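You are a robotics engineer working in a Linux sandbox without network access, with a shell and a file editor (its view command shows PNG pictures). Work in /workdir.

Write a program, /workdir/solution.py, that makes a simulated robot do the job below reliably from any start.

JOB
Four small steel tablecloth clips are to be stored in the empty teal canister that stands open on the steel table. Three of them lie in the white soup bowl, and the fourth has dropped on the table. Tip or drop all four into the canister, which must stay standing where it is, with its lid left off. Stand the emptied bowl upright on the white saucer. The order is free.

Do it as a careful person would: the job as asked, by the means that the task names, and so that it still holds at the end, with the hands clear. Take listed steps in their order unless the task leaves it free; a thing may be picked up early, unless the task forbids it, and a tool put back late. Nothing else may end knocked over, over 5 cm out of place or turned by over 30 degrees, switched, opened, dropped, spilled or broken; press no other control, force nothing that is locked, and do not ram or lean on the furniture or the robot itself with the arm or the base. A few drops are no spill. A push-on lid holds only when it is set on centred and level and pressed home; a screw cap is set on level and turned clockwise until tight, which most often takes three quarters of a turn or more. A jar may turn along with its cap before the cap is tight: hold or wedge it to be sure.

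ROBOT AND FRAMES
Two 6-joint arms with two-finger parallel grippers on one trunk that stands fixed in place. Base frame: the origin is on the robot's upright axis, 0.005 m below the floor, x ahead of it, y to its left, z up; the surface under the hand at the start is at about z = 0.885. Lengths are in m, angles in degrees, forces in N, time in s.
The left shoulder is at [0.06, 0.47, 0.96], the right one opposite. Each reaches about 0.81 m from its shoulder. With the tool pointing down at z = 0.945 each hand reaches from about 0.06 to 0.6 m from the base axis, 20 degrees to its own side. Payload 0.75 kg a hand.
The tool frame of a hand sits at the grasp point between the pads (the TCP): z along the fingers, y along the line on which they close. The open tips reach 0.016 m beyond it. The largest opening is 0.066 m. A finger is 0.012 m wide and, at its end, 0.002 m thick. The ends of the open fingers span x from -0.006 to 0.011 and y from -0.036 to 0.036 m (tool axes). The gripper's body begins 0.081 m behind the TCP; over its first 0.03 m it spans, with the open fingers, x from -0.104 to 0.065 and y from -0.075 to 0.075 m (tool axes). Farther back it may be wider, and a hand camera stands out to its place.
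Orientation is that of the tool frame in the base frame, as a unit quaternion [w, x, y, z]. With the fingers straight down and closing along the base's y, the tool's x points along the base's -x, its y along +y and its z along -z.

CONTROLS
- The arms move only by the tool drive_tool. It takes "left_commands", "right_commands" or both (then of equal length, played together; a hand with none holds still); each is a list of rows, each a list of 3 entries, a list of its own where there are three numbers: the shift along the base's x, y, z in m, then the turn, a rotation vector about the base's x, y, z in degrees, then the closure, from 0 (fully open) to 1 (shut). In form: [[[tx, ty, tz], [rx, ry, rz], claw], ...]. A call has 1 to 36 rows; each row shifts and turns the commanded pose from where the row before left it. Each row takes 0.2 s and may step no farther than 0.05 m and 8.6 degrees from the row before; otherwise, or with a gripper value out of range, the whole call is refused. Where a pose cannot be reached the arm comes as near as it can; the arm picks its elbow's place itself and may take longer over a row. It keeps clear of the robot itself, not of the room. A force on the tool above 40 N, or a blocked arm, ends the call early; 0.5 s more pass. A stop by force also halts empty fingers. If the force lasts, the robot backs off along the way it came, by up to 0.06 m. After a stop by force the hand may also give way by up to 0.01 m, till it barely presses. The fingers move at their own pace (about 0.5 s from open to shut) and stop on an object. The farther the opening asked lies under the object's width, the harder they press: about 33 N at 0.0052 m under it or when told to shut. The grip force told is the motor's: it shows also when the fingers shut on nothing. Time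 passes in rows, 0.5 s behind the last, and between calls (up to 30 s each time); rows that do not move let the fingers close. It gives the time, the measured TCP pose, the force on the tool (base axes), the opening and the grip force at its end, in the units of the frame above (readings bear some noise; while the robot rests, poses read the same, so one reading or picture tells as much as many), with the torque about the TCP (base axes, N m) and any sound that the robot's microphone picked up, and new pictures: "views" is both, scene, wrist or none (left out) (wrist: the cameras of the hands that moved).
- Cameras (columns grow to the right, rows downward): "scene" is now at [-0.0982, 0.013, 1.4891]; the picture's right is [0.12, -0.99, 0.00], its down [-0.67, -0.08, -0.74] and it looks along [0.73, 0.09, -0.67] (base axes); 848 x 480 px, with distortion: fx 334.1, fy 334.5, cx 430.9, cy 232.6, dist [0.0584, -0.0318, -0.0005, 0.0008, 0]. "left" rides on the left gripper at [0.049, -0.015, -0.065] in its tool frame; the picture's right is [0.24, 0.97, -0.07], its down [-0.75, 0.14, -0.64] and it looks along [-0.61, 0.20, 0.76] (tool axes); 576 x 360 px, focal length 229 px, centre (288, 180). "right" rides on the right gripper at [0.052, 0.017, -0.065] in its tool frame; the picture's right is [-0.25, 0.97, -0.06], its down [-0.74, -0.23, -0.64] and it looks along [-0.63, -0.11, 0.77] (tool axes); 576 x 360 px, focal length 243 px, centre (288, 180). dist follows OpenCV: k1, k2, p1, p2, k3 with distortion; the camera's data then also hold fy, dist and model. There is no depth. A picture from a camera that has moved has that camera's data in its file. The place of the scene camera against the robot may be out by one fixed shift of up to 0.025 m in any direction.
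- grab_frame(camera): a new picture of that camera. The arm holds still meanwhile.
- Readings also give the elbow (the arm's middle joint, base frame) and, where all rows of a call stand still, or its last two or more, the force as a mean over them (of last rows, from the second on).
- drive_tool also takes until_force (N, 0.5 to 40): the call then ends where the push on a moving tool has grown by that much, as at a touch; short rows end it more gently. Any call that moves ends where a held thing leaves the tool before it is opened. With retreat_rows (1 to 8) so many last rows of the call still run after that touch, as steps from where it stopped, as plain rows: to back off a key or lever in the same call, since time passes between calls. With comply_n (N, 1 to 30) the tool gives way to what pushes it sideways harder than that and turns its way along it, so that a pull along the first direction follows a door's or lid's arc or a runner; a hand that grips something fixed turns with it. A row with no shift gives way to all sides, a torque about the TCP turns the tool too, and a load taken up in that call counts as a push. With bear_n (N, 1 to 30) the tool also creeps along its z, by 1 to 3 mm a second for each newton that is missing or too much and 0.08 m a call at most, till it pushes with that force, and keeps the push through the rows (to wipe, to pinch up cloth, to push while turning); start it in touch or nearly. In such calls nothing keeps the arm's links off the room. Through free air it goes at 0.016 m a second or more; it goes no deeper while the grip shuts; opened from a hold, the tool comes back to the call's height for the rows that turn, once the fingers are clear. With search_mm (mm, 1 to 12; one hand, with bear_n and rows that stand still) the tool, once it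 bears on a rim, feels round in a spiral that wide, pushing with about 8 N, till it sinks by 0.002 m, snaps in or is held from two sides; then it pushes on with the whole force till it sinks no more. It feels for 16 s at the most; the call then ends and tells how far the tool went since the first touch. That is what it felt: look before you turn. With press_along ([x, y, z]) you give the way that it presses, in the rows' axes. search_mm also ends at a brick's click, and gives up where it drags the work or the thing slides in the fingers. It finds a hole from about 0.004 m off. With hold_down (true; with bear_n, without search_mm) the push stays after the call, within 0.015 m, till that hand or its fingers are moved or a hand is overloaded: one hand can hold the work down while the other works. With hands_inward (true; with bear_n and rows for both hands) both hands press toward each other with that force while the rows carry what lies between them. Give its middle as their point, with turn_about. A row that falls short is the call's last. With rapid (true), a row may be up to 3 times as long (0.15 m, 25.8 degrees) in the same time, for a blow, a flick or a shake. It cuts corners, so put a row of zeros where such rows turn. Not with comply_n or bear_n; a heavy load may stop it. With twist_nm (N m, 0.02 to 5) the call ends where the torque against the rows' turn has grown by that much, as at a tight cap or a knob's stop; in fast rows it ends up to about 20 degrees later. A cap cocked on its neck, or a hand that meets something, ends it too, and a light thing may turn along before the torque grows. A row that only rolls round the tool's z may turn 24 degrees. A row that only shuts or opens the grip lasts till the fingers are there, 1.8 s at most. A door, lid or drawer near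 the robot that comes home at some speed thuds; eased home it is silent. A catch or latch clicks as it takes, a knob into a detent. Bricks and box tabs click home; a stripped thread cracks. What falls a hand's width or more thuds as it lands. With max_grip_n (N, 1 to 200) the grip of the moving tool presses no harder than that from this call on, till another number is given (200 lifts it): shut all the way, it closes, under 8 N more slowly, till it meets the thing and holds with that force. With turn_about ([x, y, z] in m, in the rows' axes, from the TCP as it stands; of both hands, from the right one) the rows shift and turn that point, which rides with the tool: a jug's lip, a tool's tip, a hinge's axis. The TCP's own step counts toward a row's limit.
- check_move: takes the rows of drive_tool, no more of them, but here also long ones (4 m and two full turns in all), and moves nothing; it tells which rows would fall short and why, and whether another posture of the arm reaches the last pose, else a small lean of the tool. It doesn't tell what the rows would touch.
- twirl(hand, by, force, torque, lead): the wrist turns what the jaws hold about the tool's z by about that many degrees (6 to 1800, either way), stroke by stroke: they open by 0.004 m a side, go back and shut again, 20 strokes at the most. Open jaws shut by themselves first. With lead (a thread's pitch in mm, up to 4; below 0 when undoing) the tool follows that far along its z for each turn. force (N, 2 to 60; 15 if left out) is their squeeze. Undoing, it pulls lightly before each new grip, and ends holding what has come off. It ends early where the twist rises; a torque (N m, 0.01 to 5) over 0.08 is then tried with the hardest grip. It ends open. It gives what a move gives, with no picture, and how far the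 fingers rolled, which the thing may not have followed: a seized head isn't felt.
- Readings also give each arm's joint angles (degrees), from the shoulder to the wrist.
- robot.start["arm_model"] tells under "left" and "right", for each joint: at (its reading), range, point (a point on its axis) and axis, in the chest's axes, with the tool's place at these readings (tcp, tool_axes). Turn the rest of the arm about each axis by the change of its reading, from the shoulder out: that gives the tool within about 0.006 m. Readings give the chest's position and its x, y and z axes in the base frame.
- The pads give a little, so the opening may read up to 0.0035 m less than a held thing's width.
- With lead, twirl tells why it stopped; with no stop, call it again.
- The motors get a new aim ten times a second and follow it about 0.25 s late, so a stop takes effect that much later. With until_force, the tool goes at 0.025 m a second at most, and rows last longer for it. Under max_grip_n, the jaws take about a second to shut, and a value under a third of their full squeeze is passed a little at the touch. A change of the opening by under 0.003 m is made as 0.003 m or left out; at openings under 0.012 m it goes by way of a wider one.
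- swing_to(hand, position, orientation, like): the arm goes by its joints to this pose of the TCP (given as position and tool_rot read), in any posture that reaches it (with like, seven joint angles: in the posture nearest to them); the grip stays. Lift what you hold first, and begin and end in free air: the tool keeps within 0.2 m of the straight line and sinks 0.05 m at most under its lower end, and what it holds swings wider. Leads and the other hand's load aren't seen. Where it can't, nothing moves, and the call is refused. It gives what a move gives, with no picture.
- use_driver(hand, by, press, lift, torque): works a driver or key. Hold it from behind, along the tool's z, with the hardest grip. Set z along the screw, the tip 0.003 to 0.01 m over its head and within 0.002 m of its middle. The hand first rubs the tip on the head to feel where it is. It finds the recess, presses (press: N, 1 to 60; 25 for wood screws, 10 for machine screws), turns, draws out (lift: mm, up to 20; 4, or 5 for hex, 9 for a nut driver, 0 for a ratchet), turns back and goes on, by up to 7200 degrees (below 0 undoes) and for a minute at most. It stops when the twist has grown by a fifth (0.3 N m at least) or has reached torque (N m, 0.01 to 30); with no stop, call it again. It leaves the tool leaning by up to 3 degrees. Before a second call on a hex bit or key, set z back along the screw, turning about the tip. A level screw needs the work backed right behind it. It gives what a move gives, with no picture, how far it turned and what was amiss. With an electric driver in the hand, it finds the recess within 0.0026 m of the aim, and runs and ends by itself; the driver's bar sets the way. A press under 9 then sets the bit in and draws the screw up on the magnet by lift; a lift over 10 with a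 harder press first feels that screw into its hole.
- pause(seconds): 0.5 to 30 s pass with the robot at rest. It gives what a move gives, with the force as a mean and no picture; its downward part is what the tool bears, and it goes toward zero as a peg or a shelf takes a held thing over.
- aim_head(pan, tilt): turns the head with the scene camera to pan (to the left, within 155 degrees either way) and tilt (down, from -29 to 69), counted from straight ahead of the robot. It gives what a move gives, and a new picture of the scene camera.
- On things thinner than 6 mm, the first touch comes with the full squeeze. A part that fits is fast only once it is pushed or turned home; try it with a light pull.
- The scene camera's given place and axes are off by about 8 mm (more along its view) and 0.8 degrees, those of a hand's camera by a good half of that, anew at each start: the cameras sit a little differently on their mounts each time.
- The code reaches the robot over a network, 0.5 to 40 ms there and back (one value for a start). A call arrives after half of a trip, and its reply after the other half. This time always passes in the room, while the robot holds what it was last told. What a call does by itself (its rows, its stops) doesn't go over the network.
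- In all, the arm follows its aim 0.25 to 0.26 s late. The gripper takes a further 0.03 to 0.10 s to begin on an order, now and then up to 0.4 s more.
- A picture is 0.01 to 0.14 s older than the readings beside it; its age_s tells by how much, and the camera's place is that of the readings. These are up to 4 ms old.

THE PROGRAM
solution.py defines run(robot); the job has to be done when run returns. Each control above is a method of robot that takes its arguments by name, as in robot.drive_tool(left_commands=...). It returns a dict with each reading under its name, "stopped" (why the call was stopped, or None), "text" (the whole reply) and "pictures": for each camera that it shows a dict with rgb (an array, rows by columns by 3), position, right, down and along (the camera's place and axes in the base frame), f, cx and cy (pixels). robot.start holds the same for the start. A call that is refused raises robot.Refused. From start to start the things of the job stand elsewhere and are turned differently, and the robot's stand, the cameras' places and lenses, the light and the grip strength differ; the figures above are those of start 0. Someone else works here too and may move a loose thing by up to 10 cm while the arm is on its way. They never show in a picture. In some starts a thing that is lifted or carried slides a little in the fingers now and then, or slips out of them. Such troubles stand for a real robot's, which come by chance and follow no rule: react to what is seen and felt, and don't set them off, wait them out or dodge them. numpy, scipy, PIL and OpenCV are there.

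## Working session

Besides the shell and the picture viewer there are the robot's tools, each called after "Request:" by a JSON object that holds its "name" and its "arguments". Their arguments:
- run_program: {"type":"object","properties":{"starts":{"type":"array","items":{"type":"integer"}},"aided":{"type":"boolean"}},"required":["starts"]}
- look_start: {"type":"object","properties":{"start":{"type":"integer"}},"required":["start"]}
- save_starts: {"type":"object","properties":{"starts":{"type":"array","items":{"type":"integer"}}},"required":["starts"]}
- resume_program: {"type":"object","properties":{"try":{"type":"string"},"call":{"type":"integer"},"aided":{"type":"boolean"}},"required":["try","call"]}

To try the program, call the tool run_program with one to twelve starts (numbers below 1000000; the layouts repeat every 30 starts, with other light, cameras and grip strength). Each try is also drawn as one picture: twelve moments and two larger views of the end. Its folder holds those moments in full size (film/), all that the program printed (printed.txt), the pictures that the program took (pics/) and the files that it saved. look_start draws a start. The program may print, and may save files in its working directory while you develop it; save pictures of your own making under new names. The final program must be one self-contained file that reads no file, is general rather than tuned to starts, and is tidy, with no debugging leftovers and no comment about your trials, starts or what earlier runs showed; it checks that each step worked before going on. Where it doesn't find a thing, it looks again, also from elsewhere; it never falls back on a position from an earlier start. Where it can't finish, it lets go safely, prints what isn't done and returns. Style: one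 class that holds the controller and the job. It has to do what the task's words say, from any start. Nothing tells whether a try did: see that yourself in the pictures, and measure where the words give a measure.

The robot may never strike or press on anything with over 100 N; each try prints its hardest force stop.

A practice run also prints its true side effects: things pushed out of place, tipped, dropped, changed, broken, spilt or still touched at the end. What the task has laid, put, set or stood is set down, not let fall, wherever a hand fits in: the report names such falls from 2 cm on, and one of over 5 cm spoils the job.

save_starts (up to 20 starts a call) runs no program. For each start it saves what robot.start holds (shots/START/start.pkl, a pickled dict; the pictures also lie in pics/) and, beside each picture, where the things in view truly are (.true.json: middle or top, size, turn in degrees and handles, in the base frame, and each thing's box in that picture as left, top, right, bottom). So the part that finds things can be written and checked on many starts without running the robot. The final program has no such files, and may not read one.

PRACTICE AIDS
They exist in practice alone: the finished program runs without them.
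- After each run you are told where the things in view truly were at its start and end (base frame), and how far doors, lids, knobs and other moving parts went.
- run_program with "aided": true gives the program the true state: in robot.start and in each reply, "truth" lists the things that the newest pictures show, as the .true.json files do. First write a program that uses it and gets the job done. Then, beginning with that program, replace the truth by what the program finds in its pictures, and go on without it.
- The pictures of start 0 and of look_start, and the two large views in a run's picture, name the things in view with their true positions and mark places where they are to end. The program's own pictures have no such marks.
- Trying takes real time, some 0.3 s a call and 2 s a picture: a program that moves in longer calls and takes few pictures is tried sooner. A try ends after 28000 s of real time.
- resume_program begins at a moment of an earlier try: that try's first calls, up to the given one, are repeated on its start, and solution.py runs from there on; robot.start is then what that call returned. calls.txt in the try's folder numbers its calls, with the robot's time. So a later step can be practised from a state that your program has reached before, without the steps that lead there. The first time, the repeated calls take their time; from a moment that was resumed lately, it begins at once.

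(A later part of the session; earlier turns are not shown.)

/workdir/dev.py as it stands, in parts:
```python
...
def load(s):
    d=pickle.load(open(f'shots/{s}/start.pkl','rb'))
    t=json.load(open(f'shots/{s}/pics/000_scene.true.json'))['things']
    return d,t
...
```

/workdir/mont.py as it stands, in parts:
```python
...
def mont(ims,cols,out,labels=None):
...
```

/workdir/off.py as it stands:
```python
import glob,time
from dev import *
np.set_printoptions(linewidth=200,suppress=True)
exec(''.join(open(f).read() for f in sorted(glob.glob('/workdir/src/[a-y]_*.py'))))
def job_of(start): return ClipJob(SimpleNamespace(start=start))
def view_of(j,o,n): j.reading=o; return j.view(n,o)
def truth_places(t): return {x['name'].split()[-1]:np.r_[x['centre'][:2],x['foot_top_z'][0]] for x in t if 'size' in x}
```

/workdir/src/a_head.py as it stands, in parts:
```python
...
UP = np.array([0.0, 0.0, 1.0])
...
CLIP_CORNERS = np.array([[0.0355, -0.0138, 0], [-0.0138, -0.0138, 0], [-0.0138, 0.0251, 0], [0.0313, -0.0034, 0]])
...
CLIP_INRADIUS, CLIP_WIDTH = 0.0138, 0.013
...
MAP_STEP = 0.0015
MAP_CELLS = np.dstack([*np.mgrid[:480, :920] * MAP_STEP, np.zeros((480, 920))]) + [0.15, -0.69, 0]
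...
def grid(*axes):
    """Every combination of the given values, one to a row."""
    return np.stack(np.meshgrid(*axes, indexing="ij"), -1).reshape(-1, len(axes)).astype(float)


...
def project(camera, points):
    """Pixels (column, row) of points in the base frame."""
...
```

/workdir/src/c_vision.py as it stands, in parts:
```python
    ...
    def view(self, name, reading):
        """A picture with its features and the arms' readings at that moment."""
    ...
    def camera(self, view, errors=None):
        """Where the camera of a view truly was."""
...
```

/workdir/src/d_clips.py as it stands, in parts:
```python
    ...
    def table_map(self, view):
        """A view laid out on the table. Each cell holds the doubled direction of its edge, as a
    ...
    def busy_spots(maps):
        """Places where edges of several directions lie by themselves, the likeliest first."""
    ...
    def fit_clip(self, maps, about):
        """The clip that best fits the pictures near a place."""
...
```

```bash
cd /workdir && grep -v -E "drive travel|follow" runs/005_start5/trace.txt | cut -c1-150 | head -125
```

```text
[0] > get_bearings
[52]    calibrate {scene:0.9744,left:0.9476,right:0.9545} 1.6s
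[56]    fit canister [scene] <foot=[0.422, 0.258, 0.879] in_view=104 support=0.9327>
[56]    fit bowl [scene] <foot=[0.475, 0.051, 0.88] in_view=78 support=1.0000>
[56]    fit saucer [scene] <foot=[0.639, 0.174, 0.879] in_view=52 support=1.0000>
[60]    fit bowl [left,scene] <foot=[0.477, 0.051, 0.878] in_view=94 support=0.9787>
[60]    inspect_bowl arr(1446, 3) 0.1s
[61] > take_bowl
[61]    plan_bowl [<hand=left foot=[0.029, -0.041, 0.051]>,[arr(3, 6),arr(3, 6),arr(10, 6)]] 0.1s
[64]    grip ('left', 0.03) 0.0299 0.0
[67]    fit bowl [scene,right] <foot=[0.478, 0.051, 0.877] in_view=156 support=0.9167>
[67]    fit canister [scene,right] <foot=[0.423, 0.258, 0.879] in_view=181 support=0.9392>
[68]     drive glide left err [0.5 0.3 0.1] [ 0.1  0.  -0.  -0.2 -0.  -0.3] h 0.076 gap 0.0299 F 16
[69]     drive glide left err [-0.2 -0.8  1.3] [-0.1 -0.2  0.2  0.  -0.5 -0.4] h 0.044 gap 0.0299 F 16
[70]    grip ('left', 0) 0.0062 32.7
[71]     drive glide left err [-1.2  1.9 -3. ] [ 0.1 -0.2  0.8 -0.1 -0.5  0.1] h 0.064 gap 0.0062 F 13
[72]     drive glide left err [1.3 1.3 0.3] [ 0.2  0.2 -0.5  0.3  0.6 -0.8] h 0.118 gap 0.0062 F 22
[72] > pour
[75]    fit bowl [scene,right] <foot=[0.481, 0.325, 1.058] in_view=142 support=0.8099>
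[75]    check_hold 0.0089 0.1s
[75]    fit canister [scene,right] <foot=[0.423, 0.258, 0.878] in_view=208 support=0.9279>
[76]     drive settle left err [ 0.2 -0.7 -6.2] [-0.   0.6  0.3 -0.2 -0.   0.5] h 0.193 gap 0.0062 F 20
[77]     drive settle left err [ 0.3 -0.3 -2.7] [-0.1  0.3  0.   0.2 -0.  -0.4] h 0.197 gap 0.0062 F 13
[78]     drive pour left err [-1.2  0.   2.2] [ 0.2 -0.1 -0.3 -0.5  0.5  0.3] h 0.235 gap 0.0062 F 20
[79]     drive pour left err [0.4 0.2 1.2] [ 0.1 -0.1  0.  -0.1 -0.3 -0. ] h 0.254 gap 0.0062 F 18
[81]    fit canister [scene,right] <foot=[0.423, 0.258, 0.878] in_view=208 support=0.9375>
[82]     drive pour left err [ 0.5  0.3 -0.8] [ 0.1  0.1 -0.  -0.1  0.  -0.4] h 0.257 gap 0.006 F 16
[83]     drive pour left err [-0.1  0.3  1.6] [ 0.  -0.2 -0.1 -0.  -0.1 -0.1] h 0.261 gap 0.006 F 3
[84]    ! None ['heard: thud, thud']
[84]     drive pour left err [ 0.  -0.1 -1.3] [-0.   0.2 -0.2 -0.4  0.2 -0. ] h 0.263 gap 0.006 F 3
[85]     drive pour left err [ 0.2  0.3 -0.5] [ 0.1 -0.1  0.2  0.1 -0.3 -0. ] h 0.258 gap 0.006 F 3
[86]     drive pour left err [0.5 1.5 0.2] [0.2 0.  0.  0.  0.2 0.1] h 0.239 gap 0.006 F 3
[87]     drive pour left err [ 0.3  0.2 -0.9] [0.1 0.2 0.  0.1 0.2 0.1] h 0.238 gap 0.006 F 4
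[88]     drive pour left err [-0.9 -1.1  4.6] [-0.3 -0.8  0.2  0.4 -0.6  0.4] h 0.224 gap 0.006 F 19
[88] > stand_bowl
[91]    fit bowl [scene,right] <foot=[0.614, 0.185, 0.973] in_view=123 support=0.7886>
[91]    check_hold 0.0036 0.1s
[91]    fit saucer [scene,right] <foot=[0.641, 0.173, 0.879] in_view=83 support=1.0000>
[92]     drive glide left err [ 4.3 -0.9  2.8] [-0.   0.7 -1.6  0.4  0.3 -0. ] h 0.082 gap 0.006 F 28
[93]     drive settle left err [ -2.1   0.9 -10.8] [-0.   0.6  0.6  0.2  0.  -0. ] h 0.068 gap 0.006 F 28
[94]     drive settle left err [ 0.4 -1.4 -3. ] [-0.   0.4 -0.1 -0.3 -0.2 -0. ] h 0.076 gap 0.006 F 13
[95]     drive settle left err [-0.7 -1.3 -0.4] [-0.   0.2 -0.3 -0.3  0.4  0.2] h 0.079 gap 0.006 F 15
[96]    ! stopped in row 1 (left hand): the force on the tool changed by as much as was asked; the commanded pose now lies on the row's line, as far a
[96]     drive glide left err [-1.7 -0.  47.7] [-0.  -1.9 -5.9  1.7  8.2 -2.3] h 0.077 gap 0.006 F 21
[96]   X stand_bowl RuntimeError('something is in the way under the hand')
[96] > stand_bowl
[99]    fit bowl [scene,right] <foot=[0.613, 0.189, 0.957] in_view=128 support=0.7031>
[99]    check_hold 0.0018 0.1s
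[99]    fit saucer [scene,right] <foot=[0.641, 0.173, 0.879] in_view=78 support=1.0000>
[100]     drive glide left err [ 1.2 -1.  13.6] [-0.  -0.6 -1.3  0.1  0.9 -0.2] h 0.093 gap 0.006 F 26
[101]     drive settle left err [ 0.2 -0.5 -0.1] [-0.  -0.2  0.4 -0.1 -0.6 -0.1] h 0.079 gap 0.006 F 4
[102]    ! stopped in row 12 (left hand): the force on the tool changed by as much as was asked; the commanded pose now lies on the row's line, as far
[102]     drive glide left err [ 0.4 -1.1 23.3] [-0.  -1.1 -2.5  0.6  3.3 -0.9] h 0.053 gap 0.006 F 14
[103]    grip ('left', 0.012) 0.0122 0.0
[104]    grip ('left', 0.03) 0.0302 0.1
[105]     drive glide left err [  1.3   2.  -18.8] [ 0.2  1.6  0.4 -0.  -0.4  0.8] h 0.096 gap 0.0302 F 23
[109]    fit canister [scene] <foot=[0.422, 0.258, 0.878] in_view=104 support=0.9519>
[109]    fit bowl [scene] <foot=[0.636, 0.172, 0.889] in_view=78 support=0.9872>
[109]    fit saucer [scene] <foot=[0.639, 0.173, 0.879] in_view=33 support=1.0000>
[113]    fit bowl [left,scene] <foot=[0.638, 0.173, 0.886] in_view=95 support=0.9263>
[113]    inspect_bowl [] 0.1s
[115]    fit canister [scene] <foot=[0.422, 0.258, 0.878] in_view=104 support=0.9519>
[115]    fit bowl [scene] <foot=[0.637, 0.172, 0.888] in_view=78 support=0.9872>
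[132]    clip <foot=[0.535, 0.323, 0.879] face=0.0000 yaw=36.0000 score=0.3423>
[132]    clip <foot=[0.737, 0.461, 0.879] face=3.0000 yaw=345.0000 score=0.2385>
[132]    clip <foot=[0.732, 0.324, 0.879] face=1.0000 yaw=255.0000 score=0.2116>
[132]    clip <foot=[0.73, 0.386, 0.879] face=0.0000 yaw=15.0000 score=0.2713>
[132]    clip <foot=[0.72, 0.236, 0.879] face=3.0000 yaw=288.0000 score=0.2002>
[132]    clip <foot=[0.22, -0.194, 0.879] face=4.0000 yaw=12.0000 score=0.3312>
[132]    search_table [<foot=[0.535, 0.323, 0.879] face=0.0000 yaw=36.0000 score=0.3423>,<foot=[0.22, -0.194, 0.879] face=4.0000 yaw=12.0000 score=0.3
[132] > take_clip
[132]    plan_pinch [left,arr(3, 6),0.0220] 0.0s
[133]    grip ('left', 0.022) 0.0221 0.0
[137]    fit canister [left,scene] <foot=[0.422, 0.258, 0.878] in_view=102 support=0.9216>
[137]    clip <foot=[0.534, 0.323, 0.879] face=1.0000 yaw=24.0000 score=0.4393>
[137]    plan_pinch [left,arr(3, 6),0.0220] 0.0s
[137]    grip ('left', 0.022) 0.0221 0.0
[141]    fit canister [left,scene] <foot=[0.422, 0.258, 0.878] in_view=101 support=0.9307>
[141]    clip <foot=[0.535, 0.316, 0.879] face=1.0000 yaw=123.0000 score=0.5025>
[141]    plan_pinch [left,arr(3, 6),0.0220] 0.0s
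[141]    grip ('left', 0.022) 0.0221 0.0
[142]     drive glide left err [0.4 0.4 2. ] [ 0.1 -0.4  0.3 -0.2 -0.4  0.1] h 0.041 gap 0.0221 F 19
[143]     drive settle left err [ 1.   0.5 -0.2] [-0.1  0.2 -0.3  0.4  0.1 -0.2] h 0.039 gap 0.0221 F 21
[144]     drive glide left err [-0.9 -1.1 -1. ] [-0.1  0.1 -0.  -0.2  0.1  0.2] h 0.016 gap 0.0221 F 7
[145]    grip ('left', 0) 0.001 32.5
[146]     drive glide left err [-1.   0.8 -6.5] [-0.1  0.9 -0.3  0.3  0.5  0.2] h 0.033 gap 0.001 F 9
[147]     drive lift left err [2.4 0.1 2.3] [ 0.1  0.4 -1.1 -0.   0.3 -0.2] h 0.205 gap 0.001 F 8
[147] > drop_clip
[150]    fit canister [scene,left] <foot=[0.422, 0.258, 0.878] in_view=124 support=0.9516>
[151]     drive glide left err [-2.1 -1.   1.2] [-0.2 -0.5  0.5 -0.2 -0.6  0.3] h 0.166 gap 0.001 F 7
[152]    grip ('left', 0.023) 0.0229 0.0
[153]    grip ('left', 0.01) 0.0099 0.1
[154]    grip ('left', 0.036) 0.0359 0.1
[155]     drive glide left err [-0.2  0.1  0.3] [ 0.  -0.  -0.1 -0.   0.1  0. ] h 0.215 gap 0.0359 F 9
[157]    fit canister [scene] <foot=[0.422, 0.258, 0.878] in_view=104 support=0.9423>
[157]    fit bowl [scene] <foot=[0.636, 0.172, 0.889] in_view=78 support=0.9872>
[171]    clip <foot=[0.751, -0.037, 0.879] face=2.0000 yaw=0.0000 score=0.2632>
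[171]    clip <foot=[0.733, 0.387, 0.879] face=1.0000 yaw=348.0000 score=0.2359>
[171]    clip <foot=[0.22, -0.194, 0.879] face=4.0000 yaw=12.0000 score=0.3072>
[171]    search_table [<foot=[0.22, -0.194, 0.879] face=4.0000 yaw=12.0000 score=0.3072>] 2.5s
[171] > take_clip
[171]   X plan_pinch RuntimeError('a clip lies where no hand can take it to the canister')
[171]   X take_clip RuntimeError('a clip lies where no hand can take it to the canister')
[171] > let_go
[171]    grip ('left', 0.036) 0.0359 0.0
[171]    grip ('right', 0.066) 0.066 0.1
[172]    fit canister [scene] <foot=[0.422, 0.258, 0.878] in_view=104 support=0.9423>
[172]    fit bowl [scene] <foot=[0.635, 0.171, 0.89] in_view=78 support=0.9872>
[187]    clip <foot=[0.732, 0.458, 0.879] face=3.0000 yaw=333.0000 score=0.2260>
[187]    clip <foot=[0.731, 0.386, 0.879] face=1.0000 yaw=351.0000 score=0.2026>
[187]    clip <foot=[0.22, -0.194, 0.879] face=4.0000 yaw=12.0000 score=0.3302>
[187]    search_table [<foot=[0.22, -0.194, 0.879] face=4.0000 yaw=12.0000 score=0.3302>] 2.7s
[187] > take_clip
[187]   X plan_pinch RuntimeError('a clip lies where no hand can take it to the canister')
[187]   X take_clip RuntimeError('a clip lies where no hand can take it to the canister')
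[187] > let_go
[187]    grip ('left', 0.036) 0.0359 0.1
[187]    grip ('right', 0.066) 0.066 0.1
[188]    fit canister [scene] <foot=[0.422, 0.258, 0.878] in_view=104 support=0.9423>
[188]    fit bowl [scene] <foot=[0.635, 0.171, 0.89] in_view=78 support=0.9872>
[202]    clip <foot=[0.735, -0.017, 0.879] face=1.0000 yaw=84.0000 score=0.2126>
[202]    clip <foot=[0.734, 0.387, 0.879] face=1.0000 yaw=348.0000 score=0.2041>
[202]    clip <foot=[0.219, -0.193, 0.879] face=4.0000 yaw=12.0000 score=0.3282>
[202]    search_table [<foot=[0.219, -0.193, 0.879] face=4.0000 yaw=12.0000 score=0.3282>] 2.7s
[202] > take_clip
```

```bash
cd /workdir && cat > rp.py <<'E'
from off import *
import pickle,sys,copy,warnings
warnings.simplefilter('ignore')
def logof(r): return pickle.load(open(glob.glob(f'runs/{r}/log.pkl')[0],'rb'))
def at(log,i):
    j=job_of(log[0]);j.__dict__.update(copy.deepcopy(log[i]['state']));j.reading=log[i];return j
def vw(j,log,i):
    r=j.reading;k=i
    while log[k].get('call')=='grab_frame':k-=1
    j.reading=log[k];v=j.view(log[i]['args']['camera'],log[i]);j.reading=r;return v
def frames(log,a,b): return [i for i in range(a,b+1) if log[i].get('call')=='grab_frame']
def crop(j,v,p3,half=.06,n=200):
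    cam=j.camera(v);im=v.picture['rgb'][...,::-1].copy();p=project(cam,p3);r=half*cam.lens['f']/np.linalg.norm(cam.position-p3);z=n/2/r
    M=np.array([[z,0,n/2-z*p[0]],[0,z,n/2-z*p[1]]]);im=cv2.warpAffine(im,M,(n,n),flags=cv2.INTER_CUBIC)
    return im,lambda P:(project(cam,P)*z+M[:,2]).round().astype(np.int32)
def drawclip(j,v,c):
    im,pr=crop(j,v,c.middle)
    for s in(-1,1): cv2.polylines(im,[pr(c.middle+c.size*(CLIP_CORNERS+s*CLIP_WIDTH/2*UP)@c.axes.T)],False,(0,0,255),1)
    return im
def showmap(m,p=None,r=40,n=200):
    e=m.edges;hsv=np.uint8(np.dstack([np.angle(e)%(2*np.pi)/np.pi*90,0*e.real+255,np.abs(e)*255]));im=cv2.cvtColor(hsv,cv2.COLOR_HSV2BGR);im[m.worth==0]=70
    if p is None: return im[::-1,::-1].copy()
    a,b=((p-MAP_CELLS[0,0])[:2]/MAP_STEP).astype(int)
    return cv2.resize(np.pad(im,((r,r),(r,r),(0,0)))[a:a+2*r,b:b+2*r][::-1,::-1],(n,n),interpolation=cv2.INTER_NEAREST)
def rect(j,v,p,half=.06,n=200):
    g=np.linspace(half,-half,n);P=grid(p[0]+g,p[1]+g,[j.table+.0065]).reshape(n,n,3)
    return cv2.remap(v.picture['rgb'][...,::-1].copy(),project(j.camera(v),P).astype(np.float32),None,cv2.INTER_CUBIC)
E
cat > t11.py <<'E'
from rp import *
log=logof('005_start5');j=at(log,132);I=frames(log,115,141);V=[vw(j,log,i) for i in I]
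print([t for t in log[140]['truth'] if 'clip' in t['name']])
M=[j.table_map(v) for v in V];c=j.fit_clip(M,np.array([.535,.32,j.table]));print(c)
mont([rect(j,v,c.middle,n=160) for v in V]+[showmap(m,c.middle,n=160) for m in M]+[cv2.resize(drawclip(j,v,c),(160,160)) for v in V],len(V),'v/a.png',[f'{i} {v.name}' for i,v in zip(I,V)]*3)
print([s.round(3) for s in j.busy_spots(M[:5])[:3]])
mont([cv2.resize(v.picture['rgb'][...,::-1],(432,270),interpolation=cv2.INTER_AREA) for v in V[1:6]+[V[7]]],3,'v/b.png')
E
python3 t11.py
```

```text
[{'name': 'tablecloth clip', 'centre': [0.422, 0.272, 0.89], 'size': [0.054, 0.043, 0.014], 'yaw': -9.0, 'tilt': 180, 'foot_top_z': [0.883, 0.897]}, {'name': 'tablecloth clip', 'centre': [0.436, 0.259, 0.902], 'size': [0.054, 0.043, 0.014], 'yaw': 97.0, 'tilt': 153, 'foot_top_z': [0.883, 0.921]}, {'name': 'tablecloth clip', 'centre': [0.535, 0.329, 0.886], 'size': [0.054, 0.043, 0.014], 'yaw': 33.0, 'tilt': 0, 'foot_top_z': [0.879, 0.893]}]
namespace(foot=array([0.533     , 0.324     , 0.87929536]), middle=array([0.533     , 0.324     , 0.88527536]), axes=array([[ 0.8660254, -0.5      ,  0.       ],
       [ 0.5      ,  0.8660254,  0.       ],
       [ 0.       ,  0.       ,  1.       ]]), face=np.float64(0.0), yaw=np.float64(30.0), size=np.float64(0.92), score=np.float64(0.33738027376757573))
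[array([0.531, 0.315, 0.   ]), array([0.717, 0.477, 0.   ]), array([ 0.741, -0.021,  0.   ])]
```

View /workdir/v/a.png

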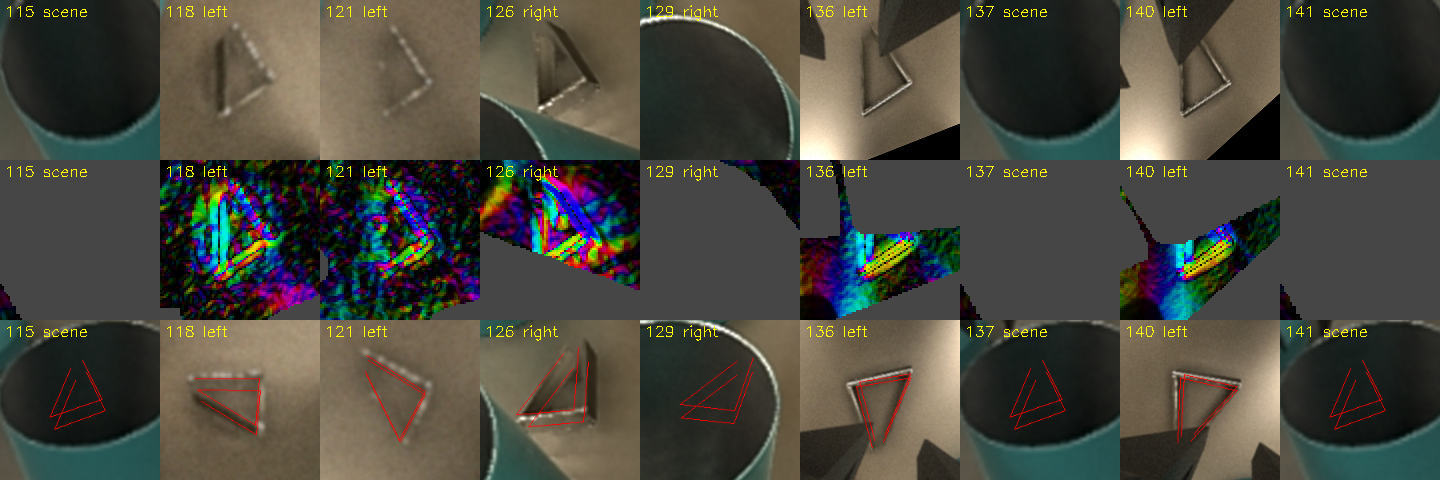

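View /workdir/v/b.png

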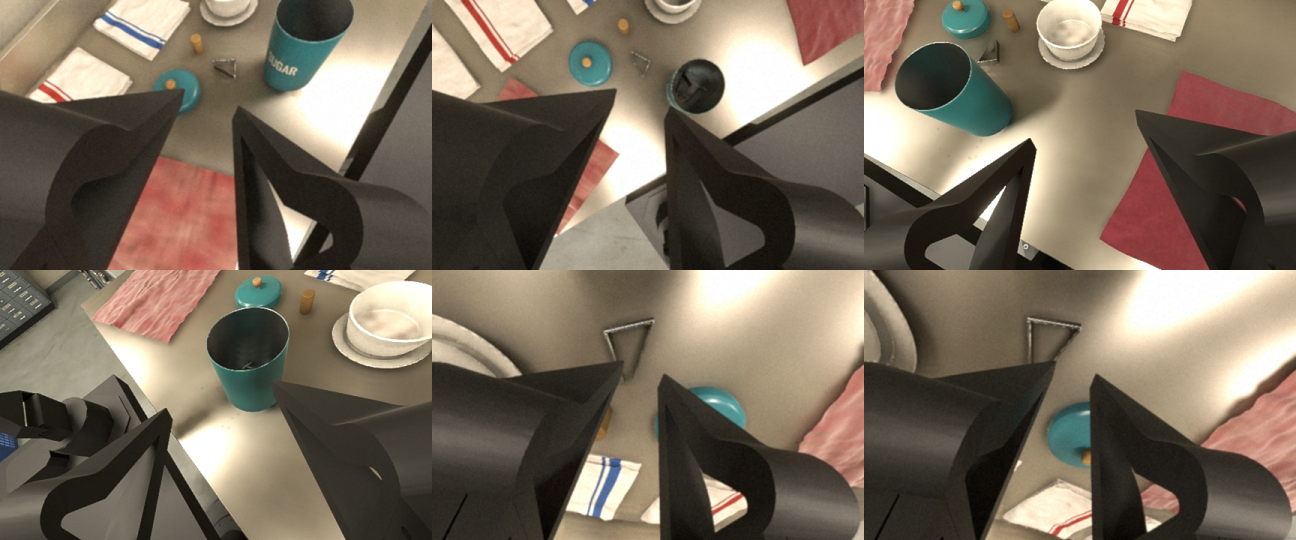

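```bash
cd /workdir && cat > t12.py <<'E'
from rp import *
ims=[]
for r,i in(('005_start5',115),('005_start0',109)):
    log=logof(r);j=at(log,i);v=vw(j,log,i);m=j.table_map(v)
    ims+=[cv2.remap(v.picture['rgb'][...,::-1].copy(),project(j.camera(v),MAP_CELLS+j.table*UP).astype(np.float32),None,cv2.INTER_CUBIC)[::-1,::-1],showmap(m)]
mont([cv2.resize(i,None,fx=.75,fy=.75,interpolation=cv2.INTER_AREA) for i in ims],2,'v/a.png')
E
python3 t12.py
```

```text
(no output)
```

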